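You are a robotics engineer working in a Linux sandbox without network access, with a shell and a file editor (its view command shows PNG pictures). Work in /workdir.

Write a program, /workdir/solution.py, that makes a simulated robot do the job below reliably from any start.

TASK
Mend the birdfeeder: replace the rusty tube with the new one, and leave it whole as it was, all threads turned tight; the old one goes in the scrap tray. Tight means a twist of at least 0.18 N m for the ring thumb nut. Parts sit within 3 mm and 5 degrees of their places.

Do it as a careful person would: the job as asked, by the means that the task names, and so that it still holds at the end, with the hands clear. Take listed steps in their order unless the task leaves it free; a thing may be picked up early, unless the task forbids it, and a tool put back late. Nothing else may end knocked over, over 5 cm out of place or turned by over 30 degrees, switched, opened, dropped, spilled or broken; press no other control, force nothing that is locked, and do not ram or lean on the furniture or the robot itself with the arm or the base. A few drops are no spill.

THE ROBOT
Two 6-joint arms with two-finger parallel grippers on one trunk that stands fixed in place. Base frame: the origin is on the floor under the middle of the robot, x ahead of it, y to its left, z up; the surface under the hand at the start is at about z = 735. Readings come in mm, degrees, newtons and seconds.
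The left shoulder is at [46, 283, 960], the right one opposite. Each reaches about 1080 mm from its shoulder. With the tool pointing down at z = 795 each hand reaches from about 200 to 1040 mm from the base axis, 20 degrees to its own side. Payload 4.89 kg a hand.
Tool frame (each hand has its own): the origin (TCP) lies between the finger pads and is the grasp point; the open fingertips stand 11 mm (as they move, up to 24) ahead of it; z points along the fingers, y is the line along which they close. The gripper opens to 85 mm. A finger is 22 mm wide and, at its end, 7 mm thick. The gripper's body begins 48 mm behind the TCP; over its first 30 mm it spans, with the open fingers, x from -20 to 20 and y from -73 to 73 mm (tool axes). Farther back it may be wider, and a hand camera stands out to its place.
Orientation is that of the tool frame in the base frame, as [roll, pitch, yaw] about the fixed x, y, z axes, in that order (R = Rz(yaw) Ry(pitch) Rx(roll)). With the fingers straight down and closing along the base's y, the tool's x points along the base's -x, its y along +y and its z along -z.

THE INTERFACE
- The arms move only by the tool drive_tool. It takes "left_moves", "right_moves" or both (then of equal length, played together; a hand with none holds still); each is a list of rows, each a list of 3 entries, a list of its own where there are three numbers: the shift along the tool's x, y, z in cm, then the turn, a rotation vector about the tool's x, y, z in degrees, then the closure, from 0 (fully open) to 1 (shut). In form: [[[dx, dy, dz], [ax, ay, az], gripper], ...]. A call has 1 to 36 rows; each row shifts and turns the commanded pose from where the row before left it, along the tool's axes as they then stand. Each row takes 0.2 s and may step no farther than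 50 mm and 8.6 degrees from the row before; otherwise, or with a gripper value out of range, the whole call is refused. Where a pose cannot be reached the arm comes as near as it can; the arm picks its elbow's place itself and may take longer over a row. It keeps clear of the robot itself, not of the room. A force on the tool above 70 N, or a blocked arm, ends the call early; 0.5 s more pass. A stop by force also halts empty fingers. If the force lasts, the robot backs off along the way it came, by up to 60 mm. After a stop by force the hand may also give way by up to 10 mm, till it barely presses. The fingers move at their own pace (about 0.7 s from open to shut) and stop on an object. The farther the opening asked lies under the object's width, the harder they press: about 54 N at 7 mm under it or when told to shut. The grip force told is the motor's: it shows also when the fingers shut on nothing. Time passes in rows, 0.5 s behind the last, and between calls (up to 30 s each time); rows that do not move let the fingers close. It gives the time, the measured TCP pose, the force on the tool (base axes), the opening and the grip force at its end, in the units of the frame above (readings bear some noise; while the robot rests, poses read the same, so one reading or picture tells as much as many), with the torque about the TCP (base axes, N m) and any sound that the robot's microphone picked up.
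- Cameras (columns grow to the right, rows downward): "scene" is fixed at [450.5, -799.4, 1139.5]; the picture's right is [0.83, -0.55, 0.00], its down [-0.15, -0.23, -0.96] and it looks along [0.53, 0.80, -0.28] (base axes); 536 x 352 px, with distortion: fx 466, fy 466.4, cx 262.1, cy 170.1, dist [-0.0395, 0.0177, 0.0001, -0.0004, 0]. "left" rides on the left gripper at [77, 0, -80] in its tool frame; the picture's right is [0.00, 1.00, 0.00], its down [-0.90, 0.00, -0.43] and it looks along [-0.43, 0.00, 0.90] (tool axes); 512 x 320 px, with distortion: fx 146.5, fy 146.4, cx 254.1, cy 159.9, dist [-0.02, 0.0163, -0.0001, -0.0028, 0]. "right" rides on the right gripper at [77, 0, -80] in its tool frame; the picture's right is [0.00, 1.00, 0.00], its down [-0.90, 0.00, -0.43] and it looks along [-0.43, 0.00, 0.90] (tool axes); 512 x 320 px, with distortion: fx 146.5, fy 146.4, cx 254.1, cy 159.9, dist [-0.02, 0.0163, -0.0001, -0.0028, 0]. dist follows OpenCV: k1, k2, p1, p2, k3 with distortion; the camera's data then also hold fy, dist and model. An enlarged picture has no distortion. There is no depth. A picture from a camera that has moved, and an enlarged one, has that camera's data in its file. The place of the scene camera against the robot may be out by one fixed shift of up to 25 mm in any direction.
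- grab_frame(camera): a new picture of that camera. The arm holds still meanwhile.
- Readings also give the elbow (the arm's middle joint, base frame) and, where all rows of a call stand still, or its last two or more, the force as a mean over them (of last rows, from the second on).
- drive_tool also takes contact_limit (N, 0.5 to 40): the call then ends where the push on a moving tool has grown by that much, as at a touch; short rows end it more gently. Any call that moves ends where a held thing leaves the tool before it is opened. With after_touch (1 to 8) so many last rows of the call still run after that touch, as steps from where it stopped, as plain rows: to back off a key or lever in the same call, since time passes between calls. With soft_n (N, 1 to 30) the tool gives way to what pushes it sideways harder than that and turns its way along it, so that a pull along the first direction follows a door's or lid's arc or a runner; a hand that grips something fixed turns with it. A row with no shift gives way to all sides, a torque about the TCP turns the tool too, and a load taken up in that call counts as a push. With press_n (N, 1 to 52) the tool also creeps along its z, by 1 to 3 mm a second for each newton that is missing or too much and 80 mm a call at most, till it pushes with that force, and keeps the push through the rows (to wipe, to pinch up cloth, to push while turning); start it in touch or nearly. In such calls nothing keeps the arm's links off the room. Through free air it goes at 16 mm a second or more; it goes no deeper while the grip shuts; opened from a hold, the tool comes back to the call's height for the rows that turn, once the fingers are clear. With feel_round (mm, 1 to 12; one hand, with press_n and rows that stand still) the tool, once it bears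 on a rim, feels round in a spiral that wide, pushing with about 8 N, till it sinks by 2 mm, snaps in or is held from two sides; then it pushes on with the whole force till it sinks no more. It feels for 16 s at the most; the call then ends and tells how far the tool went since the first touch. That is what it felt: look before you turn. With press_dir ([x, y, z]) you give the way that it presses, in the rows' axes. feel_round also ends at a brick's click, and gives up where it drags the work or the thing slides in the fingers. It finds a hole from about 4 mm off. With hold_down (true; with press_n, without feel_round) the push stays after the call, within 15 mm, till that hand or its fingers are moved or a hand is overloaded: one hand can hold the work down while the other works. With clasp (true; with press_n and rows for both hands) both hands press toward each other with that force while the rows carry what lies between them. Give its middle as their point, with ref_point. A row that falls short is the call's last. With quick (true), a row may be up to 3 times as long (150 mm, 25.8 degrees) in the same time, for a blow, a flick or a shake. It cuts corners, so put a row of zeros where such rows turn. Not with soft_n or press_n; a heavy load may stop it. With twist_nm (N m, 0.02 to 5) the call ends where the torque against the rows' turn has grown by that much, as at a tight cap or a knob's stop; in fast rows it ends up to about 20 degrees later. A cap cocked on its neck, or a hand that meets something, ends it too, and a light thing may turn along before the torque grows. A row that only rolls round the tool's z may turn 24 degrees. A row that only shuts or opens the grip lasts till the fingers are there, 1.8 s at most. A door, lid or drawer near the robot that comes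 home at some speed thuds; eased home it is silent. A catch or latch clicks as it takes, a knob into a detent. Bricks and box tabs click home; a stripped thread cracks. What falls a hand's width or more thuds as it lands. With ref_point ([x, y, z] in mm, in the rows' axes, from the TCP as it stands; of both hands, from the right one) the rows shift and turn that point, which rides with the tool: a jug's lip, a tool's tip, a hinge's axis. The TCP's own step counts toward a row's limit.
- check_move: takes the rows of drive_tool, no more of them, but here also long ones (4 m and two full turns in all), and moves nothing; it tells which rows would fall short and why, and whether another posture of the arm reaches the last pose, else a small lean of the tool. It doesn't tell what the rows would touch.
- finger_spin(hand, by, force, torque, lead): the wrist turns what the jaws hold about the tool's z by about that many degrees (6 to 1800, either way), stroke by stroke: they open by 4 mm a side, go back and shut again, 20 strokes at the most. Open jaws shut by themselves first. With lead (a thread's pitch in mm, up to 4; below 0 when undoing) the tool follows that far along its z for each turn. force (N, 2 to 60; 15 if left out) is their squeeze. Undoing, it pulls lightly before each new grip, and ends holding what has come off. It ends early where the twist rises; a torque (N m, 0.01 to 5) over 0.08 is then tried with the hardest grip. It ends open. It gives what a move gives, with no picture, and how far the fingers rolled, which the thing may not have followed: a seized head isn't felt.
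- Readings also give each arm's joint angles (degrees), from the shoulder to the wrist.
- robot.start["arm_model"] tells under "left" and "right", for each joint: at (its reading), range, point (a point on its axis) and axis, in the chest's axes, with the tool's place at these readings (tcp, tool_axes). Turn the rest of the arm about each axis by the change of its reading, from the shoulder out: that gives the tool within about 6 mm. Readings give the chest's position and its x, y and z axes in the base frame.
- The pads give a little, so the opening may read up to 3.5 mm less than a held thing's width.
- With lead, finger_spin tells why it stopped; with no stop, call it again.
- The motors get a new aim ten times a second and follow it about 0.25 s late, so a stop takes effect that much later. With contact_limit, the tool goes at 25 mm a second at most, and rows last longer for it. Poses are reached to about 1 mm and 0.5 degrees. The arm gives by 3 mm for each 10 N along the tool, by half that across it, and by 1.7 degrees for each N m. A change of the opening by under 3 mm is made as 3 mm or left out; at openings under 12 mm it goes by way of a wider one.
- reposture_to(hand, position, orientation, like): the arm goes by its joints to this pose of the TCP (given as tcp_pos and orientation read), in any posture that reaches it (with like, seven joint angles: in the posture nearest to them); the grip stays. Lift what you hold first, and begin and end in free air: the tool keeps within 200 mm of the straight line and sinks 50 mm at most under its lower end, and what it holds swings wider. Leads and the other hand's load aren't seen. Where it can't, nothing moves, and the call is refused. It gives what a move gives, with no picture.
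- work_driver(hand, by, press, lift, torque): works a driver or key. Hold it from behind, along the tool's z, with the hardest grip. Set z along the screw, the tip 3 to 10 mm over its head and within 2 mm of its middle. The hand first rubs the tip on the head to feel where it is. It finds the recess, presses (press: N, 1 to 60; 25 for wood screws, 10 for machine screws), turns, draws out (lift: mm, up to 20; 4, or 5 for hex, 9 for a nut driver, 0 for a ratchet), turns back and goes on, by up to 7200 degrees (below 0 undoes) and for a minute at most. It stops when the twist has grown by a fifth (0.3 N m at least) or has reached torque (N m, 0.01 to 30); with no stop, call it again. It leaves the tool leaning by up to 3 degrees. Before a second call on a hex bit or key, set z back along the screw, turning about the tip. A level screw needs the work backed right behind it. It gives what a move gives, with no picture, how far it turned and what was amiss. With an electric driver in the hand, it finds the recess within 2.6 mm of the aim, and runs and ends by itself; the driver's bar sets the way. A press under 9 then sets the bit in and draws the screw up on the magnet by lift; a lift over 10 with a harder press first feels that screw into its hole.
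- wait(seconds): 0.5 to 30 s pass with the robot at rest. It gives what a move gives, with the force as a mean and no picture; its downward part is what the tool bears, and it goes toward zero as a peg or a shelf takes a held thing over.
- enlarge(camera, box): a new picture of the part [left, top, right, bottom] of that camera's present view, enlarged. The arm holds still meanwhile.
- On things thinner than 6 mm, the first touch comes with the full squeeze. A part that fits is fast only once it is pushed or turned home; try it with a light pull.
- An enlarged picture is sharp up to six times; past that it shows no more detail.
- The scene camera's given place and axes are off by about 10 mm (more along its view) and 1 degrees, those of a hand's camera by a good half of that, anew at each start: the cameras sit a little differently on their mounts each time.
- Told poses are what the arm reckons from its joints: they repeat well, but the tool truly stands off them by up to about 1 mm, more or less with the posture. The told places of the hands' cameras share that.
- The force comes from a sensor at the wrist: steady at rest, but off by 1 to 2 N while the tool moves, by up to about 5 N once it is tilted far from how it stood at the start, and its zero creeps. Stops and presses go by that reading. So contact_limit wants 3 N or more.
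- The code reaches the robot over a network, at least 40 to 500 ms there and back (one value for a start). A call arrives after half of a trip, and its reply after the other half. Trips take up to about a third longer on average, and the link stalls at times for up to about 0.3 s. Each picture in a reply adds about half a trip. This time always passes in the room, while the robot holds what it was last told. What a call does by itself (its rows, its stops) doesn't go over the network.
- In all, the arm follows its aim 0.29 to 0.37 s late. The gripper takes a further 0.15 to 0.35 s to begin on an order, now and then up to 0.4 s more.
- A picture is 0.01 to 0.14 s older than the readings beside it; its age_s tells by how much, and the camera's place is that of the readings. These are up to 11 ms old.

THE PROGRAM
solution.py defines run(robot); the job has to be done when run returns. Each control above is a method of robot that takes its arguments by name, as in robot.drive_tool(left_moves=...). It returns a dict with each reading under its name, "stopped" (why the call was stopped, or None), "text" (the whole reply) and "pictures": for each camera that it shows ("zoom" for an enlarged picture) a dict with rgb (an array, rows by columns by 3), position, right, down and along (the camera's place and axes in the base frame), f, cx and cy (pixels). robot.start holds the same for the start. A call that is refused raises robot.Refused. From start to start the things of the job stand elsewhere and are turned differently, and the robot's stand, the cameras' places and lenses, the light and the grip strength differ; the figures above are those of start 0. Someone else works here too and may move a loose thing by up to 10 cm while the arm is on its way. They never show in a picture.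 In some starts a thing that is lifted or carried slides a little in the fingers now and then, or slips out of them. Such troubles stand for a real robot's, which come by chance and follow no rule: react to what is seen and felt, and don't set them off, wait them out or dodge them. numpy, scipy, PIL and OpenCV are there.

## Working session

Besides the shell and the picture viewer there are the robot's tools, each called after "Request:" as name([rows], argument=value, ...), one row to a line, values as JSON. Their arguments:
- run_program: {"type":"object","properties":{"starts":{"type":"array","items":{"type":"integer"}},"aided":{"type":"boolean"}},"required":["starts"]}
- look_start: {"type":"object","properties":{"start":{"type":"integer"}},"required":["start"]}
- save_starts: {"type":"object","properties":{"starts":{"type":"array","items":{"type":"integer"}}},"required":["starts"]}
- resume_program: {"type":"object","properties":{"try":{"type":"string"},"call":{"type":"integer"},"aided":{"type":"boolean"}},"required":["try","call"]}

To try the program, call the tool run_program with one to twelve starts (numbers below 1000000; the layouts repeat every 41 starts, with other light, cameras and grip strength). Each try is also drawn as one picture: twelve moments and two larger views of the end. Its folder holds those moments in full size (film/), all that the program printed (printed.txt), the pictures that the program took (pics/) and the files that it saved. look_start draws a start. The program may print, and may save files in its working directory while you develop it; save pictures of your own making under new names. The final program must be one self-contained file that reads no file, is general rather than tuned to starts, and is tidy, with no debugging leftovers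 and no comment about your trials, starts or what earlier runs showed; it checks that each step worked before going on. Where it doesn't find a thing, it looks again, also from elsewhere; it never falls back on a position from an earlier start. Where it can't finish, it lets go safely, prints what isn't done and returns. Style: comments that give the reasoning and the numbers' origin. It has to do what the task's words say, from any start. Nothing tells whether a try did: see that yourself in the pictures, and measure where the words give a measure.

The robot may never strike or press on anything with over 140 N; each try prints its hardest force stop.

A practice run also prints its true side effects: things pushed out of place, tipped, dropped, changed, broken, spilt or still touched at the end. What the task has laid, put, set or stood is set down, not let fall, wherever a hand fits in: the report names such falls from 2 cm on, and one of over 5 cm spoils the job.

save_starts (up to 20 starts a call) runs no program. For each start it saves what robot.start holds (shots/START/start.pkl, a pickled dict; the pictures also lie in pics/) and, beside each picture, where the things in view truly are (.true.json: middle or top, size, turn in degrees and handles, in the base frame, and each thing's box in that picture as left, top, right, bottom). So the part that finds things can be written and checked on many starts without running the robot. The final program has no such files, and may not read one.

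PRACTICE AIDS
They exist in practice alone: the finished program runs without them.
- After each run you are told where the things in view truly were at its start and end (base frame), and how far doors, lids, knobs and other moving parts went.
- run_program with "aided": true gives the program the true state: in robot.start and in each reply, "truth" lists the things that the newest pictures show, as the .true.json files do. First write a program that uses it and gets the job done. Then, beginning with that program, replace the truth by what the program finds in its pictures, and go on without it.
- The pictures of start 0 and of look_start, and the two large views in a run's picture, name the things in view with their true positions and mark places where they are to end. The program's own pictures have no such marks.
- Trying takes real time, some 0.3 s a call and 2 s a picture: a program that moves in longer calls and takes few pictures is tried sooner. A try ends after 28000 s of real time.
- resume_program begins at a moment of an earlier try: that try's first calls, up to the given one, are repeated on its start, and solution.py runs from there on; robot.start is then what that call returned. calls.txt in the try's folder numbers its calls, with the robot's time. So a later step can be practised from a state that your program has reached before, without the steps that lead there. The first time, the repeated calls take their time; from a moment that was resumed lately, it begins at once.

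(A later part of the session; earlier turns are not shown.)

```bash
cd /workdir && wc -l src/*.py && cat src/a_head.py && cat build.sh
```

```text
  232 src/a_head.py
  405 src/b_vision.py
  217 src/c_arm.py
  883 src/d_job.py
 1737 total
"""Mend the birdfeeder: swap its rusty tube for the new one.

The feeder is a stack on a threaded rod that stands in a dish: tube, brass collar, roof,
spacer bead, ring thumb nut. The program takes the stack off from the top, sets the parts
down on free table, stands the old tube in the scrap tray, and builds the stack up again
round the new tube. Every place comes from the hand cameras: the outline of a part's known
shape is fitted to the picture. Units are mm, degrees, newtons and newton metres.
"""
import contextlib
import itertools
import math
from dataclasses import dataclass

import cv2
import numpy as np
from scipy.ndimage import binary_fill_holes, label
from scipy.optimize import least_squares, minimize
from scipy.spatial.transform import Rotation

TABLE = 735.0  # height of the work surface, from the robot's description
X, Y, Z = np.eye(3)


class Trouble(Exception):
    """The job cannot go on."""


class Setback(Trouble):
    """A move went wrong: the part has to be looked for and taken anew."""


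# --------------------------------------------------------------------------- geometry

def norm(v):
    return float(np.linalg.norm(v))


def unit(v):
    return v / np.linalg.norm(v, axis=-1, keepdims=True)


def turn(vector):
    """Rotation matrix of a rotation vector in degrees."""
    return Rotation.from_rotvec(vector, degrees=True).as_matrix()


def turn_of(matrix):
    return Rotation.from_matrix(matrix).as_rotvec(degrees=True)


def angle(a, b):
    return math.degrees(math.atan2(norm(np.cross(a, b)), a @ b))


def aligning(a, b):
    """The smallest rotation that takes direction a to direction b."""
    axis = np.cross(a, b)
    return turn(angle(a, b) * (unit(axis) if norm(axis) > 1e-9 else X))


def on_table(point, height=0.0):
    return np.array([point[0], point[1], TABLE + height])


class Pose:
    """A place p and axes R. A part's origin is the middle of its foot, its z its axis."""

    def __init__(self, p, R=np.eye(3)):
        self.p, self.R = np.array(p, float), R

    def __matmul__(self, other):
        return Pose(self(other.p), self.R @ other.R)

    def __call__(self, points):
        return points @ self.R.T + self.p

    def inverse(self):
        return Pose(-self.R.T @ self.p, self.R.T)

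    def shifted(self, by):
        return Pose(self.p + by, self.R)

    def turned(self, rotation, pivot):
        return Pose(pivot + rotation @ (self.p - pivot), rotation @ self.R)

    @property
    def z(self):
        return self.R[:, 2]

    @property
    def tilt(self):
        return angle(self.z, Z)


# --------------------------------------------------------------------------- the things

CIRCLE = np.linspace(0, 2 * np.pi, 96, endpoint=False)


def lathe(*circles):
    """Points on circles (radius, height) round the z axis."""
    return np.concatenate([np.stack([r * np.cos(CIRCLE), r * np.sin(CIRCLE), 0 * CIRCLE + h], 1)
                           for r, h in circles])


def ring(radius, wire, height):
    """Points on a ring that stands in the xz plane."""
    a, b = np.meshgrid(CIRCLE[::2], CIRCLE[::6])
    r = radius + wire * np.cos(b)
    points = np.stack([r * np.cos(a), wire * np.sin(b), height + r * np.sin(a)], -1)
    return points.reshape(-1, 3)


def rectangle(half_x, half_y, corner, height):
    """Points all round a rectangle with rounded corners."""
    edge = np.stack([np.cos(CIRCLE), np.sin(CIRCLE)], 1)
    edge *= (half_x, half_y) / np.abs(edge).max(1, keepdims=True)
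    limit = np.array([half_x, half_y]) - corner
    inner = np.clip(edge, -limit, limit)
    return np.column_stack([inner + corner * unit(edge - inner), 0 * CIRCLE + height])


@dataclass(eq=False)
class Thing:
    """What is known of a thing beforehand: its shape and colour, and how it can be held."""

    name: str
    colour: str
    pieces: list            # point sets; their convex hulls together give the outline
    seat: float = 0.0       # height of its foot over the table in the whole feeder
    grip: float = 0.0       # height on its axis at which the pads take it ...
    bite: float = 8.0       # ... this far behind the fingertips
    width: float = 0.0      # its width there
    leans: tuple = (0, 8)   # angles between tool and axis at which it can go on the rod
    holds: tuple = ()       # pinches for when it lies askew: (y, z, slant from y toward z, width)
    bore: tuple = ()        # its hole, if the outline tells little: radius, heights of both ends
    reversible: bool = False
    mesh: bool = False
    sheen: tuple = ()       # other colours that it shows: brass is rust in shade, cream in glare

    def __post_init__(self):
        self.points = np.concatenate(self.pieces)
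        self.radius = np.linalg.norm(self.pieces[0][:, :2], axis=1).max()
        self.height = self.points[:, 2].max()
        self.middle = Z * self.height / 2
        self.size = np.linalg.norm(self.points - self.middle, axis=1).max()
        foot = np.linalg.norm(self.points[self.points[:, 2] < 0.1], axis=1).max()
        self.tipping = math.degrees(math.atan2(foot, self.height / 2))

    def at(self, pose):
        return [pose(piece) for piece in self.pieces]

    def ends(self, pose):
        """A pose, and the same one turned end over end."""
        return [pose, pose.turned(turn(180 * pose.R[:, 0]), pose(self.middle))]


# Sizes are the parts' own, measured from their outlines in calibrated close-ups.
ROD_TOP = 147.5
PITCH = 2.0             # of the rod's thread
THREAD = 8.0            # length of thread that the tight nut covers
HOOPS = np.arange(9.2, 58, 6)   # heights of a tube's wire hoops
TUBE_WALL = lathe(*[(27, h) for h in range(0, 73, 8)])
# The rod would meet the palm if a tube were taken from straight above, hence its lean.
TUBE = dict(pieces=[TUBE_WALL], seat=11, grip=57, bite=12, width=54, leans=(35, 40),
            holds=((0, 50, 0, 54), (0, 36, 0, 54)), reversible=True, mesh=True)
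OLD_TUBE = Thing("rusty tube", "rust", **TUBE)
NEW_TUBE = Thing("new tube", "silver", **TUBE)
# Collar, roof and bead are taken as deep as can be: the fingertips end 1 to 2 mm over the
# tube's rim, the roof's slope and the roof's knob.
COLLAR = Thing("brass collar", "gold",
               [lathe((27.3, 7), (27.3, 18.8)), lathe((22.7, 0), (22.7, 7))],
               seat=76, grip=14, bite=6, width=55, bore=(19, 0, 18.8), sheen=("rust", "cream"),
               holds=((0, 14, 0, 55), (0, 9, 0, 55), (-17, 9.4, 90, 19)))
ROOF = Thing("roof", "green",
             [lathe((55.1, 0), (55.1, 1.7), (44, 4.9), (33, 8), (22, 11.1), (12, 14)),
              lathe((12, 14), (12, 29))],
             seat=95, grip=23.5, width=24, bore=(3.7, 0, 29),
             holds=((0, 23.5, 0, 24), (0, 26, 0, 24), (-43, 2.6, 98, 7)))
BEAD = Thing("spacer bead", "cream", [lathe((9.2, 0), (11.1, 1.9), (11.1, 11.9), (9.1, 14))],
             seat=124, grip=10, width=22, reversible=True, bore=(3.7, 0, 14),
             holds=((0, 7, 0, 22), (0, 11, 0, 22), (0, 7, 90, 14)))
# The nut is held by the flat of its ring, where it cannot spin in the fingers.
NUT = Thing("ring thumb nut", "gold", [lathe((12.7, 0), (12.7, 16.1)), ring(10.5, 2.7, 27)],
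            seat=138, grip=27, width=6, leans=(0,), sheen=("rust",),
            holds=((0, 11, 0, 25), (0, 27, 0, 6), (0, 20, 90, 40)))
WHOLE = [NEW_TUBE, COLLAR, ROOF, BEAD, NUT]

DISH = Thing("dish", "green", [lathe((68, 0), (81.1, 25))])
FEEDER = Thing("feeder", "green", DISH.pieces + [ROOF.pieces[0] + Z * ROOF.seat])
TRAY = Thing("scrap tray", "orange",
             [np.concatenate([rectangle(58.7, 83.5, 10, 0), rectangle(60.5, 85.3, 10, 33.5)])])
DISH_FLOOR, TRAY_FLOOR = 10.0, 4.0
# Floor, socket ring, rim and rod of the dish, as things to keep the hand off.
DISH_SURFACE = np.concatenate(
    [lathe((30, 17), (42, 9), (54, 9), (66, 9), (73, 16), (77, 25), (81, 25))[::2],
     lathe(*[(3, h) for h in np.linspace(15, ROD_TOP, 24)])[::16]])
# The hand comes down and goes up straight, so it cannot work under the roof.
UNDER_ROOF = lathe(*[(ROOF.radius, h) for h in range(15, ROOF.seat, 10)])[::4]


def fingertip(opening):
    """How far the fingertips stand ahead of the TCP. They swing on 57 mm links, which gives
    the stated 11 mm when open and 24 mm when shut."""
    return math.sqrt(57 ** 2 - (opening / 2 - 6.3) ** 2) - 33


def hand_boxes(shut, opening):
    """Boxes (low corner, high corner) round the +y half of the hand, in tool axes, while the
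    fingers move between two openings. The first is the fingertip."""
    inner, outer, tip = shut / 2, opening / 2, fingertip(shut)
    return np.array([[(-11.5, inner, tip - 8), (11.5, outer + 8, tip)],
                     [(-13, inner, tip - 28), (13, outer + 20, tip - 8)],
                     [(-19, inner, -48), (19, outer + 31, tip - 28)],
                     [(-20, 0, -78), (20, 73, -48)],       # palm and knuckles
                     [(-60, 0, -242), (45, 45, -78)],      # body, up to the wrist
                     [(45, 0, -125), (100, 16, -73)]])     # camera


def hand_corners(shut, opening):
    """The eight corners of each box, for both halves of the hand."""
    boxes = hand_boxes(shut, opening)
    half = np.stack([boxes[:, pick, (0, 1, 2)] for pick in np.ndindex(2, 2, 2)], 1)
    return np.concatenate([half, half * (1, -1, 1)])


def clearance(tool, shut, opening, points):
    """The least distance from the hand to any of the points; 0 if one is inside it."""
    points = tool.inverse()(points)
    points[:, 1] = abs(points[:, 1])
    return min(np.linalg.norm(points - np.clip(points, low, high), axis=1).min()
               for low, high in hand_boxes(shut, opening))
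cd /workdir; cat src/[a-z]_*.py > sol.py; python -m pyflakes sol.py 2>/dev/null
if [ "$1" = final ]; then cp sol.py solution.py; elif [ -n "$1" ]; then cat sol.py "$@" > solution.py; fi
```

```bash
cd /workdir && cat src/b_vision.py | head -450
```

```text
# --------------------------------------------------------------------------- pictures

# Corners of the stretch of table in front of the robot, between its hands.
FRONT = np.array([on_table((x, y)) for x in (500, 850) for y in (-200, 200)])


def chroma(rgb):
    """Log ratios red/green and blue/green, which shade leaves alone, and brightness."""
    rgb = rgb.astype(np.float32) + 4  # the offset calms the grain in dark places
    return np.log(rgb[..., 0] / rgb[..., 1]), np.log(rgb[..., 2] / rgb[..., 1]), rgb.mean(-1)


def is_table(red, blue):
    return (abs(red) < 0.08) & (abs(blue) < 0.1)


def table_tint(colour, front):
    """The table's colour as one camera sees it, given a mask of a part that is mostly table.
    All colours are judged against it, which takes out the camera's cast."""
    red, blue, _ = (channel - np.median(channel[front]) for channel in colour)
    table = is_table(red, blue)
    if table[front].mean() < 0.5:
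        raise Trouble("the table is not in view")
    return [float(np.median(channel[table])) for channel in colour]


def camera_pose(picture):
    return Pose(picture["position"], np.stack([picture[k] for k in ("right", "down", "along")], 1))


class View:
    """One enlarged (so undistorted) hand-camera picture, sorted into colours."""

    def __init__(self, picture, tint, mount, tool, opening):
        self.rgb = picture["rgb"].astype(np.float32)
        self.told = camera_pose(picture)
        self.f, self.centre = picture["f"], np.array([picture["cx"], picture["cy"]])
        self.remount(mount)
        # The pads take on the colour of what is near them, so the fingers are cut out.
        corners = hand_corners(opening, opening)
        self.clear = self.cover([tool(box) for box in corners[[0, 1, 2, 3, 6, 7, 8, 9]]]) == 0
        colour = chroma(cv2.GaussianBlur(self.rgb, (0, 0), 0.8))
        self.tint = tint = tint or table_tint(colour, self.clear & (self.cover([FRONT]) > 0))
        red, blue, light = colour[0] - tint[0], colour[1] - tint[1], colour[2] / tint[2]
        self.light = light
        # Typical (red, blue) against the table: green paint (-0.55, -0.3), brass (0.05, -1.1),
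        # bead (-0.15, -0.25), rust and tray (0.5, -0.5), steel and fingers (-0.22, -0.05).
        # The limits lie between these; a glint on brass is paler but very bright.
        reddish = (red > 0.15) & (blue < -0.08) & (blue > -0.4 - red)
        dull = (red + light / 4 < 0.6) | (light < 0.35)     # the tray is redder or brighter
        grey = (red < -0.09) & (red > -0.36) & (blue > -0.16)
        self.masks = {
            "table": is_table(red, blue),
            "green": (red < -0.33) & (blue > -0.55),
            "gold": (red > -0.4) & (red < 0.5) & ((blue < -0.55) | (blue < -0.3) & (light > 1.6)),
            "cream": (abs(red + 0.13) < 0.17) & (abs(blue + 0.35) < 0.2) & (light > 0.7),
            "rust": reddish & dull,
            "orange": reddish & ~dull,
            "silver": grey & (light > 0.75),
        }
        for mask in self.masks.values():
            mask &= self.clear

    def remount(self, mount):
        """Correct the told camera pose by a shift and a turn in the camera's own axes."""
        self.eye = self.told @ Pose(mount[:3], turn(mount[3:]))

    def project(self, points):
        q = (points - self.eye.p) @ self.eye.R
        return q[..., :2] / np.maximum(q[..., 2:], 1.0) * self.f + self.centre

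    def scale(self, point):
        """Pixels per mm at a point."""
        return self.f / max((point - self.eye.p) @ self.eye.z, 1.0)

    def cover(self, pieces, shrink=1):
        """Mask of the pixels that the pieces' hulls cover."""
        mask = np.zeros((self.rgb.shape[0] // shrink, self.rgb.shape[1] // shrink), np.uint8)
        for piece in pieces:
            pixels = np.clip((self.project(piece) + 0.5) / shrink - 0.5, -2000, 2000)
            cv2.fillConvexPoly(mask, cv2.convexHull((pixels * 16).astype(np.int32)), 1, shift=4)
        return mask

    def evidence(self, thing, point):
        """Masks of the thing's colour and of sure background. Grey is neither: it may be a
        finger in front. Gaps in a mesh, between spokes or in the ring count as the thing."""
        own, scale = self.masks[thing.colour], self.scale(point)
        near = grown(own, 8 * scale)
        for colour in thing.sheen:
            own = own | self.masks[colour] & near
        gap = 9 * scale if thing.mesh else 3
        own = ~grown(~grown(own, gap), gap)
        holes, _ = label(binary_fill_holes(own) & ~own)
        small = np.bincount(holes.ravel()) < (2 * thing.radius * scale) ** 2
        own = (own | (holes > 0) & small[holes]) & self.clear
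        back = np.any([mask for colour, mask in self.masks.items() if colour != "silver"], 0)
        return own, back & ~own


def grown(mask, size):
    size = int(size) | 1
    return cv2.dilate(mask.astype(np.uint8),
                      cv2.getStructuringElement(cv2.MORPH_ELLIPSE, (size, size))) > 0


def sample(image, pixels, outside=0):
    pixels = pixels.astype(np.float32)
    return cv2.remap(image.astype(np.float32), pixels[..., 0], pixels[..., 1], cv2.INTER_LINEAR,
                     borderMode=cv2.BORDER_CONSTANT, borderValue=outside)


class Outline:
    """Points on the outline of posed pieces, each paired with the picture's edge near it."""

    def __init__(self, view, pieces, own, back, span, by_shade=False):
        self.view, self.by_shade = view, by_shade
        points = np.concatenate(pieces)
        pixels = view.project(points)
        rows, start = [], 0
        for i, piece in enumerate(pieces):
            first, second, share, normal = self.spread(pixels[start:start + len(piece)])
            first, second, start = first + start, second + start, start + len(piece)
            at = pixels[first] * (1 - share) + pixels[second] * share
            bare = sample(view.cover(pieces[:i] + pieces[i + 1:]), (at + normal)[None])[0] < 0.5
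            rows.append([column[bare] for column in (first, second, share, normal, at)])
        first, second, share, normal, at = (np.concatenate(column) for column in zip(*rows))
        offset, found, visible = self.edges(at, normal, own, back, span)
        self.samples, self.visible = len(at), int(visible.sum())
        self.first, self.second, self.share = first[found], second[found], share[found]
        self.normal, self.edge = normal[found], (at + offset[:, None] * normal)[found]

    @staticmethod
    def spread(pixels, count=90):
        """Evenly spaced places on the hull, each between two points, and outward normals."""
        first = cv2.convexHull(pixels.astype(np.float32), returnPoints=False)[:, 0]
        second = np.roll(first, -1)
        side = pixels[second] - pixels[first]
        length = np.linalg.norm(side, axis=1) + 1e-9
        end = np.cumsum(length)
        way = (np.arange(count) + 0.5) * end[-1] / count
        i = np.searchsorted(end, way)
        normal = np.stack([side[i, 1], -side[i, 0]], 1) / length[i, None]
        normal *= np.sign(((pixels[first[i]] - pixels.mean(0)) * normal).sum())
        return first[i], second[i], (1 - (end[i] - way) / length[i])[:, None], normal

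    def edges(self, at, normal, own, back, span):
        """Along each normal find where the thing's colour gives way to background, then the
        steepest change of colour close by, to a fraction of a pixel."""
        steps = np.arange(-span - 5, span + 5.01, 0.5)
        line = at[:, None] + steps[None, :, None] * normal[:, None]
        own, back, rgb = sample(own, line), sample(back, line), sample(self.view.rgb, line)
        each, inner = np.arange(len(at)), steps[10:-10]

        def mean(values, low, high):
            return np.mean([values[:, 10 + k:len(steps) - 10 + k]
                            for k in range(low, high + 1)], 0)

        beyond = mean(back, 3, 8)
        if self.by_shade:  # before its own colour, a change of light by 10 percent marks the edge
            light = np.log(rgb.mean(-1) + 4)
            change = np.tanh(abs(mean(light, -4, -1) - mean(light, 1, 4)) / 0.1)
            beyond = np.maximum(beyond, mean(own, 3, 8) * change * 0.95)
        step = np.minimum(mean(own, -8, -3), beyond)
        best = np.argmax(step - 0.1 * abs(inner) / span
                         + 0.3 * (mean(own, -4, 0) - mean(own, 0, 4)), 1)
        found = step[each, best] > 0.7
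        # A square root evens out bright and shaded faces, so a highlight does not pull.
        near = np.sqrt(rgb[each[:, None], best[:, None] + 10 + np.arange(-6, 7)])
        slope = np.linalg.norm(near[:, 2:] - near[:, :-2], axis=-1)
        peak = np.argmax(slope[:, 1:-1] * np.exp(-(np.arange(-4, 5) / 5) ** 2), 1) + 1
        before, top, after = (slope[each, peak + k] for k in (-1, 0, 1))
        fine = np.clip((before - after) / np.minimum(2 * (before - 2 * top + after), -1e-6), -1, 1)
        known = own + back
        middle = len(inner) // 2
        visible = (mean(known, -8, -3)[:, middle] > 0.7) & (mean(known, 3, 8)[:, middle] > 0.7)
        return inner[best] + 0.5 * (peak - 5 + fine), found, visible | found

    def misfit(self, pieces):
        """Distance in pixels of each paired point from its edge."""
        points = np.concatenate(pieces)
        points = points[self.first] * (1 - self.share) + points[self.second] * self.share
        return ((self.view.project(points) - self.edge) * self.normal).sum(1)


# --------------------------------------------------------------------------- fitting poses

class Guess:
    """A rough pose and how far it may be out: three shifts and three turns (about the thing's
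    middle) along the given axes. A spread of 0 holds that freedom fixed."""

    def __init__(self, thing, pose, spread, axes=np.eye(3)):
        self.thing, self.pose, self.axes = thing, pose, axes
        self.spread = np.diag(np.array(spread, float))[np.nonzero(spread)]
        self.count = len(self.spread)

    def __call__(self, x):
        move = x @ self.spread
        pose = self.pose.turned(turn(self.axes @ move[3:]), self.pose(self.thing.middle))
        return pose.shifted(self.axes @ move[:3])


def descend(cost, start, size):
    simplex = np.vstack([start, start + size * np.eye(len(start))])
    return minimize(cost, start, method="Nelder-Mead", options=dict(
        initial_simplex=simplex, xatol=0.02, fatol=np.inf, maxfev=50 * len(start)))


def fit_area(views, guesses, alike):
    """Of the guesses, the one (and its setting) whose shape best covers the thing's colour.
    Pixels that known pieces of a like colour account for are worth next to nothing."""
    thing = guesses[0].thing
    worth = []
    for view in views:
        own, back = view.evidence(thing, guesses[0].pose.p)
        gain = own * (1 - 0.97 * grown(view.cover(alike), 7)) - back
        worth.append(cv2.resize(gain, (own.shape[1] // 2, own.shape[0] // 2),
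                                interpolation=cv2.INTER_AREA))
    sparse = [piece[::3] for piece in thing.pieces]

    def cost_of(guess):
        def cost(x):
            pose = guess(x)
            pieces = [pose(piece) for piece in sparse]
            gains = [cv2.sumElems(w * view.cover(pieces, 2))[0] for view, w in zip(views, worth)]
            # A picture that speaks against the pose counts less: the thing may be hidden in it.
            return x @ x - sum(max(gain, gain / 5) for gain in gains)
        return cost

    guesses = sorted(guesses, key=lambda guess: cost_of(guess)(np.zeros(guess.count)))[:8]
    tries = [(descend(cost_of(guess), np.zeros(guess.count), 1), guess) for guess in guesses]
    tries.sort(key=lambda entry: entry[0].fun)
    tries = [(descend(cost_of(guess), found.x, 0.3), guess) for found, guess in tries[:3]]
    found, guess = min(tries, key=lambda entry: entry[0].fun)
    return guess, found.x


def fit_edges(views, guess, x):
    """Refine a setting on the picture's edges. Returns the pose and the share of the visible
    outline that lies on an edge."""
    thing = guess.thing
    masks = [view.evidence(thing, guess.pose.p) for view in views]
    for span in (10, 5, 3):
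        outlines = [Outline(view, thing.at(guess(x)), *mask, span, by_shade=thing is ROOF)
                    for view, mask in zip(views, masks)]

        def misfit(x):
            pieces = thing.at(guess(x))
            return np.concatenate([outline.misfit(pieces) for outline in outlines])

        x = least_squares(lambda x: np.append(misfit(x), x), x, loss="soft_l1", f_scale=0.7).x
    # 1.5 px is the blur of a picture; close up, chamfers and glare shift an edge by 0.75 mm.
    close = max(1.5, 0.75 * views[0].scale(guess(x).p))
    visible = max(sum(outline.visible for outline in outlines),
                  0.3 * sum(outline.samples for outline in outlines))
    return guess(x), (abs(misfit(x)) < close).sum() / visible


def mesh_score(view, pose):
    """A function that tells how well poses near a given one explain the new tube in a view.
    The tube mirrors its surroundings, so its outline is unsure. But its hoops and rim shine
    against the places half a mesh over and under them, and its bands are smooth between
    sharp borders."""
    eye = pose.inverse()(view.eye.p)
    # What shines is the side of a wire toward the camera, 0.6 mm off its middle.
    hoops = lathe(*[(26.5, h) for h in (*HOOPS, 72, 72)])[::3] + 0.6 * unit(eye * (1, 1, 0))
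    borders = lathe(*[(27, h) for h in (9, 11, 61, 63, 72, 72)])[::3]
    bands = lathe(*[(27, h) for h in (2, 4.5, 7, 65, 67.5, 70)])[::3]
    points = np.concatenate([hoops, hoops + 3 * Z, hoops - 3 * Z])
    scale = view.scale(pose.p)
    light = cv2.GaussianBlur(np.log(view.light), (0, 0), 0.4 * scale)
    # Grain changes the light by a few percent a mm, a wire by far more than 15.
    rough = np.tanh(np.hypot(*np.gradient(light)) * scale / 0.15)
    light, rough = (np.where(view.clear, image, np.nan) for image in (light, rough))
    # Hoops on the far side are half hidden; on the near side they only shine when seen from
    # 17 degrees or more above. The bands count as far as they face the camera.
    steep = np.clip((unit(view.eye.p - pose(hoops))[:, 2] - 0.3) / 0.05, -1, 1)
    shine = 1 + (hoops[:, :2] @ eye[:2] > 0) * steep
    front = np.clip((unit(bands * (1, 1, 0)) * unit(eye - bands)).sum(1) - 0.3, 0, 1)

    def score(poses):
        def values(image, points):
            return sample(image, view.project(np.array([pose(points) for pose in poses])), np.nan)

        on, over, under = np.split(values(light, points), 3, 1)
        lines = np.nan_to_num(np.tanh((on - (over + under) / 2) / 0.2)) @ shine / shine.sum()
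        ends = np.nan_to_num(values(rough, borders) - values(rough, bands)) @ front
        return 1.3 * lines + ends / (front.sum() + 10)  # each gives about half of a full match

    return score


def fit_mesh(views, guess, x, scatter):
    """Refine a setting of the new tube. Returns the pose and the match, as fit_edges does."""
    scores = [mesh_score(view, guess(x)) for view in views]

    def match(settings):
        poses = [guess(setting) for setting in settings]
        return np.mean([score(poses) for score in scores], 0)

    # The hoops repeat, so there are many near misses: scatter first, then climb from the best.
    starts = x + np.random.default_rng(0).normal(0, scatter, (400 * guess.count, guess.count))
    matches = np.concatenate([match(batch) for batch in np.split(starts, guess.count)])
    found = min((descend(lambda s: 0.003 * s @ s - match([s])[0], starts[i], 0.1)
                 for i in np.argsort(-matches)[:6]), key=lambda result: result.fun)
    return guess(found.x), match([found.x])[0]


def fit(views, guesses, alike):
    """The best pose near any of the guesses, and how well it matches. The area finds a thing
    from farther off; straight from the first guess, neighbours do not mislead."""
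    guess, x = fit_area(views, guesses, alike)
    first, start = guesses[0], np.zeros(guesses[0].count)
    if guess.thing is NEW_TUBE:
        fits = fit_mesh(views, guess, x, 0.3), fit_mesh(views, first, start, 0.8)
    else:
        fits = fit_edges(views, guess, x), fit_edges(views, first, start)
    return max(fits, key=lambda found: found[1])


def better(simple, other):
    """Of two fits, the simple one unless the other matches clearly better."""
    return other if other[1] > simple[1] + 0.05 else simple


# The table as a grid of 4 mm cells, wider than either arm can reach.
CELL = 4.0
GRID = np.stack(np.meshgrid(np.arange(250, 1200, CELL), np.arange(-750, 800, CELL), [TABLE],
                            indexing="ij"), -1)[:, :, 0]


def sightings(view, thing, alike, ground):
    """Places where the thing may be, best first: a patch of its colour with ground (table, or
    the given mask) on two opposite sides. That rules out the pictures on the leaflet."""
    pixels = view.project(GRID + thing.middle)
    own = sample(view.masks[thing.colour] & ~grown(view.cover(alike), 5), pixels)
    patch = int(1.4 * thing.radius / CELL) | 1
    own = cv2.blur(own, (patch, patch))
    floor = cv2.blur(sample(view.masks["table"] | ground, pixels), (3, 3))
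    flanked = 0
    for direction in CIRCLE[:48:6]:
        shift = np.rint((thing.size + 10) / CELL * np.array([math.cos(direction),
                                                             math.sin(direction)])).astype(int)
        flanked = np.maximum(flanked, np.minimum(np.roll(floor, shift, (0, 1)),
                                                 np.roll(floor, -shift, (0, 1))))
    score, places = own * flanked, []
    while score.max() > 0.2 and len(places) < 3:
        places.append(GRID[np.unravel_index(score.argmax(), score.shape)])
        score[np.linalg.norm(GRID - places[-1], axis=-1) < 2 * thing.size + 10] = 0
    return places


def shifted_guesses(thing, pose, spread):
    """The thing as it stood or lay, but shifted on its floor and perhaps turned on it."""
    has_heading = thing in (NUT, TRAY) or 20 < pose.tilt < 160
    headings = (0, 60, 120) if thing is NUT and spread > 8 else (0,)
    return [Guess(thing, pose.turned(turn(heading * Z), pose(thing.middle)),
                  (spread, spread, 0, 0, 0, 2 * spread * has_heading)) for heading in headings]


def loose_guess(thing, pose):
    """The thing near a pose, free in every way that shows."""
    shift = thing.size / 6
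    return Guess(thing, pose, (shift, shift, shift, 12, 12, 25 * (thing is NUT)), pose.R)


def hole_contrast(view, thing, pose):
    """How clearly (0 to 1) the rim of the hole shows at the end that faces the camera. A quarter
    of it may be hidden; a change of colour by 0.5 (in logs) is a fair edge."""
    radius, *ends = thing.bore
    end = ends[int(pose.inverse()(view.eye.p)[2] > thing.middle[2])]
    inside, outside = sample(np.log(view.rgb + 4), view.project(
        pose(lathe((radius - 1.5, end), (radius + 1.5, end))).reshape(2, -1, 3)))
    change = np.percentile(np.linalg.norm(outside - inside, axis=1), 25)
    return change / (change + 0.5)


def fit_fallen(views, thing, floor, span, alike):
    """Fit a thing that may lie in any way, with its middle within a span (to the sides, and
    upward) of a point. Random poses find its area. From above, a flat part has the same outline
    either way up, and a bead in any way, so those are tried too, and the hole decides."""
    random, fits = np.random.default_rng(0), []
    for _ in range(5):
        middles = floor + span * random.uniform((-1, -1, 0), 1, (1500, 3))
        ways = Rotation.from_quat(random.normal(size=(1500, 4))).as_matrix()
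        guess, x = fit_area(views, [loose_guess(thing, Pose(middle - way @ thing.middle, way))
                                    for middle, way in zip(middles, ways)], alike)
        fits += [fit(views, [loose_guess(thing, end)], alike)
                 for end in thing.ends(guess(x))[:1 if thing.reversible else 2]]
    if thing is BEAD:
        upright = Pose(max(fits, key=lambda found: found[1])[0](BEAD.middle) - BEAD.middle)
        fits.append(fit(views, [Guess(BEAD, upright, (2, 2, 2, 0, 0, 0))], alike))
    return max(fits, key=lambda found: found[1] + 0.5 * np.mean(
        [hole_contrast(view, thing, found[0]) if thing.bore else 0 for view in views]))


def fit_propped(views, dish):
    """Fit a roof that has tipped off the rod and stands in the dish, against the collar. The
    dish's wall stops its edge 56 mm from the rod; the collar's top edge then sets its tilt."""
    tilt = math.degrees(math.atan2(ROOF.seat - DISH_FLOOR, 56 - COLLAR.radius))
    pose = Pose((56, 0, DISH_FLOOR), turn(tilt * Y)) @ Pose(-ROOF.radius * X)
    poses = [dish @ Pose(0 * Z, turn(heading * Z)) @ pose for heading in range(0, 360, 10)]
    return max((fit_edges(views, Guess(ROOF, pose, (2, 4, 2, 4, 2, 0), pose.R), np.zeros(5))
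                for pose in poses), key=lambda found: found[1])
```

```bash
cd /workdir && cat src/c_arm.py
```

```text
# --------------------------------------------------------------------------- the arms

OPEN = 85.0
WRIST_LIMIT = 160.0     # the last joint ends at 175 degrees
STEEPEST = 57.0         # leaning more, the hand's body would meet the table


def roomy(width):
    """An opening that leaves 11 mm on each side of a part, and the nut's ring room to turn."""
    return min(OPEN, max(width + 22, 40))


@dataclass
class Load:
    """What a hand holds, and the opening at which the fingers stopped on it."""

    thing: Thing
    pose: Pose      # in tool axes
    width: float


class Arm:
    """One arm with its hand and camera. drive_tool moves relative to the commanded pose, which
    it does not tell, so the arm keeps its own account of it (aim)."""

    def __init__(self, robot, side):
        self.robot, self.side, self.reply = robot, side, robot.start
        self.outer = 1 if side == "left" else -1
        self.base = np.array([60, 420 * self.outer, 960.0])  # where joints 1 and 2 meet
        self.home = self.facing(np.array([420, 300 * self.outer, 1120.0]), -Z)
        self.room = 490.0   # how far out the arm may swing: for now, as far as at home
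        self.aim, self.opening, self.load = self.pose, OPEN, None
        self.lens = robot.start["pictures"][side]
        self.camera = self.pose.inverse() @ camera_pose(self.lens)
        self.mount, self.tint = np.zeros(6), None

    def reading(self, name):
        return self.reply[f"{self.side}_{name}"]

    @property
    def pose(self):
        axes = Rotation.from_euler("xyz", self.reading("orientation"), degrees=True)
        return Pose(self.reading("tcp_pos"), axes.as_matrix())

    @property
    def carried(self):
        return self.pose @ self.load.pose

    # Link sizes are those of the arm model: upper arm and forearm 817 together, then links of
    # 133.5 (sideways) and 100 to the wrist, which lies 242 behind the TCP.

    def plane(self, point, z):
        """Outward and sideways direction of the arm's plane for a TCP and tool direction."""
        out = (point - 242 * z - self.base)[:2]
        heading = math.atan2(out[1], out[0]) + self.outer * math.asin(min(1, 133.5 / norm(out)))
        outward = np.array([math.cos(heading), math.sin(heading), 0])
        return outward, np.cross(Z, outward)

    def facing(self, point, z, roll=0.0):
        """The tool pose along z with the last joint turned by roll, clockwise, from its middle."""
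        x = unit(np.cross(self.plane(point, z)[1], z))
        return Pose(point, np.column_stack([x, np.cross(z, x), z]) @ turn(roll * Z))

    def roll_of(self, tool):
        x = self.facing(tool.p, tool.z).R.T @ tool.R[:, 0]
        return math.degrees(math.atan2(x[1], x[0]))

    def forearm_end(self, tool):
        return tool.p - 242 * tool.z + 100 * self.facing(tool.p, tool.z).R[:, 0]

    def reach(self, tool):
        """How much farther the arm could stretch at this pose."""
        end = self.forearm_end(tool) - self.base
        return 817 - math.hypot(end @ self.plane(tool.p, tool.z)[0], end[2])

    def from_other(self, point):
        """Level distance of a point from where the other hand waits."""
        return norm((point - self.home.p * (1, -1, 1))[:2])

    def cramped(self, tool):
        """Whether hand or forearm (40 mm in radius) would be farther out than there is room, or
        so near the other hand that the robot would halt them. Each hand is up to 100 mm in radius,
        and this one may rise anywhere."""
        end = self.forearm_end(tool)
        forearm = end + 133.5 * self.outer * self.plane(tool.p, tool.z)[1]
        hand = tool(hand_corners(OPEN, OPEN))[..., 1] * self.outer
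        return (max(forearm[1] * self.outer + 40, hand.max()) > self.room
                or min(map(self.from_other, (tool.p, tool(-242 * Z), end))) < 190)

    def within_reach(self, tool):
        """The pose, leant outward about the fingertips if the arm is too short for it."""
        for _ in range(40):
            if self.reach(tool) >= 2:
                return tool
            tool = tool.turned(turn(-self.plane(tool.p, tool.z)[1]), tool(24 * Z))
        raise Setback("a place is out of reach")

    def lowest(self, tool):
        """Height of the lowest point of hand and load, with room to let go of it."""
        span = (self.load.width, roomy(self.load.width)) if self.load else (self.opening,) * 2
        points = hand_corners(*span).reshape(-1, 3)
        if self.load:
            points = np.concatenate([points, self.load.pose(self.load.thing.points)])
        return tool(points)[:, 2].min()

    def path(self, target, step=35.0):
        """Poses on a straight line, turning so that the last joint never meets its end."""
        start = self.aim
        swing = turn_of(aligning(start.z, target.z))
        first, last = self.roll_of(start), self.roll_of(target)
        count = math.ceil(max(norm(target.p - start.p) / step,
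                              math.hypot(norm(swing), last - first) / 7, 1))
        return [self.facing(start.p + share * (target.p - start.p), turn(share * swing) @ start.z,
                            first + share * (last - first))
                for share in np.arange(1, count + 1) / count]

    def follow(self, poses, **options):
        """Drive through the poses. Returns why the move was stopped, if it was."""
        rows, last = [], self.aim
        for pose in poses:
            step = last.inverse() @ pose
            spin = turn_of(step.R)
            only_rolls = norm(step.p[:2]) + norm(spin[:2]) < 1e-6
            # A row may hold 50 mm and 8.6 degrees, or 24 degrees of pure roll.
            count = math.ceil(max(norm(step.p) / 48, norm(spin) / (23.9 if only_rolls else 8.5), 1))
            rows += [(turn(-spin * i / count) @ step.p / count, spin / count) for i in range(count)]
            last = pose
        closure = 1.0 if self.load else float(1 - self.opening / OPEN)
        rows = [[np.round(shift / 10, 5).tolist(), np.round(spin, 4).tolist(), closure]
                for shift, spin in rows]
        for i in range(0, len(rows), 36):
            self.reply = self.robot.drive_tool(**{f"{self.side}_moves": rows[i:i + 36]}, **options)
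            if self.reply["stopped"]:
                break
        stopped = self.reply["stopped"]
        self.aim = self.pose if stopped or "press_n" in options else last
        if self.load and (self.reading("gripper_force") < 8
                          or abs(self.reading("width") - self.load.width) > 3.5):
            name = self.load.thing.name
            self.release()
            raise Setback(f"the {name} slipped from the fingers")
        return stopped

    def glide(self, poses):
        """Follow poses through free air, and correct the account of the aim by where the tool
        comes to rest: poses are reached to 1 mm and 0.5 degrees, more is the account's error."""
        if self.follow([self.within_reach(pose) for pose in poses]):
            raise Setback(f"the {self.side} arm was stopped: {self.reply['stopped']}")
        shift, spin = self.pose.p - self.aim.p, turn_of(self.pose.R @ self.aim.R.T)
        gain = 1.0 if norm(shift) > 1.6 or norm(spin) > 0.6 else 0.35
        self.aim = Pose(self.aim.p + gain * shift, turn(gain * spin) @ self.aim.R)
        if norm(shift) > 30:  # the robot tells of no stop when it keeps clear of itself
            raise Setback(f"the {self.side} arm fell short of its aim")

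    def move(self, target, step=35.0):
        self.glide(self.path(target, step))

    def settle(self, target):
        """Move, and once or twice again if the tool stands off by more than it need."""
        target = self.within_reach(target)
        for _ in range(3):
            self.move(target, 15)
            if norm(self.pose.p - target.p) < 0.9 and angle(self.pose.z, target.z) < 0.4:
                break

    def probe(self, poses, limit=4.0):
        """Follow poses till a touch; the force reading is good to 2 N in motion."""
        return self.follow([self.within_reach(pose) for pose in poses], contact_limit=limit)

    def open(self, opening):
        self.load, self.opening = None, opening
        self.follow([self.aim])

    def release(self):
        self.open(roomy(self.load.width))

    def close(self, width):
        """Shut the fingers. Returns whether they stopped on something of about that width."""
        self.opening = 0.0
        self.follow([self.aim])
        self.opening = self.reading("width")
        return abs(self.opening - width) < 3.5 and self.reading("gripper_force") > 15

    def look(self, point, radius):
        """An enlarged picture of what lies within a radius of a point."""
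        eye = self.pose @ self.camera @ Pose(self.mount[:3], turn(self.mount[3:]))
        x, y, depth = eye.inverse()(point)
        scale = self.lens["f"] / max(depth, 30)
        size = np.array(self.lens["rgb"].shape[1::-1])
        half = size / 2 * np.clip(2 * radius * scale / size[1], 1 / 6, 1)  # sharp up to 6 times
        middle = np.clip((self.lens["cx"] + x * scale, self.lens["cy"] + y * scale),
                         half, size - half)
        box = [int(edge) for edge in np.rint([*(middle - half), *(middle + half)])]
        picture = self.robot.enlarge(camera=self.side, box=box)["pictures"]["zoom"]
        view = View(picture, self.tint, self.mount, self.pose, self.reading("width"))
        self.tint = view.tint
        return view

    def awkwardness(self, tool, shut, opening, obstacles, roll=0.0):
        """How poor a pose is to work in (0 is ideal); infinite if it is out of reach or the hand
        would touch the table or one of the obstacle points."""
        if angle(tool.z, -Z) > STEEPEST or self.cramped(tool):
            return math.inf
        spare, wrist = self.reach(tool), self.roll_of(tool)
        body = tool(hand_corners(shut, opening)[[3, 4, 5, 9, 10, 11]])[..., 2].min()
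        forearm = self.forearm_end(tool)[2] - 70  # a joint's housing, with some air
        if spare < 3 or abs(wrist) > WRIST_LIMIT or min(body - 8, forearm - 15) < TABLE:
            return math.inf
        gap = clearance(tool, shut, opening, obstacles)
        joints = np.array([tool(-242 * Z), self.forearm_end(tool)])
        if gap < 1 or np.linalg.norm(obstacles[:, None] - joints, axis=-1).min() < 80:
            return math.inf
        outward, sideways = self.plane(tool.p, tool.z)
        return (abs(wrist - roll) / 100 + max(0, 1 - spare / 25) + max(0, 12 - gap) / 6
                + abs(tool.z @ sideways) + 3 * max(0, -tool.z @ outward))
```

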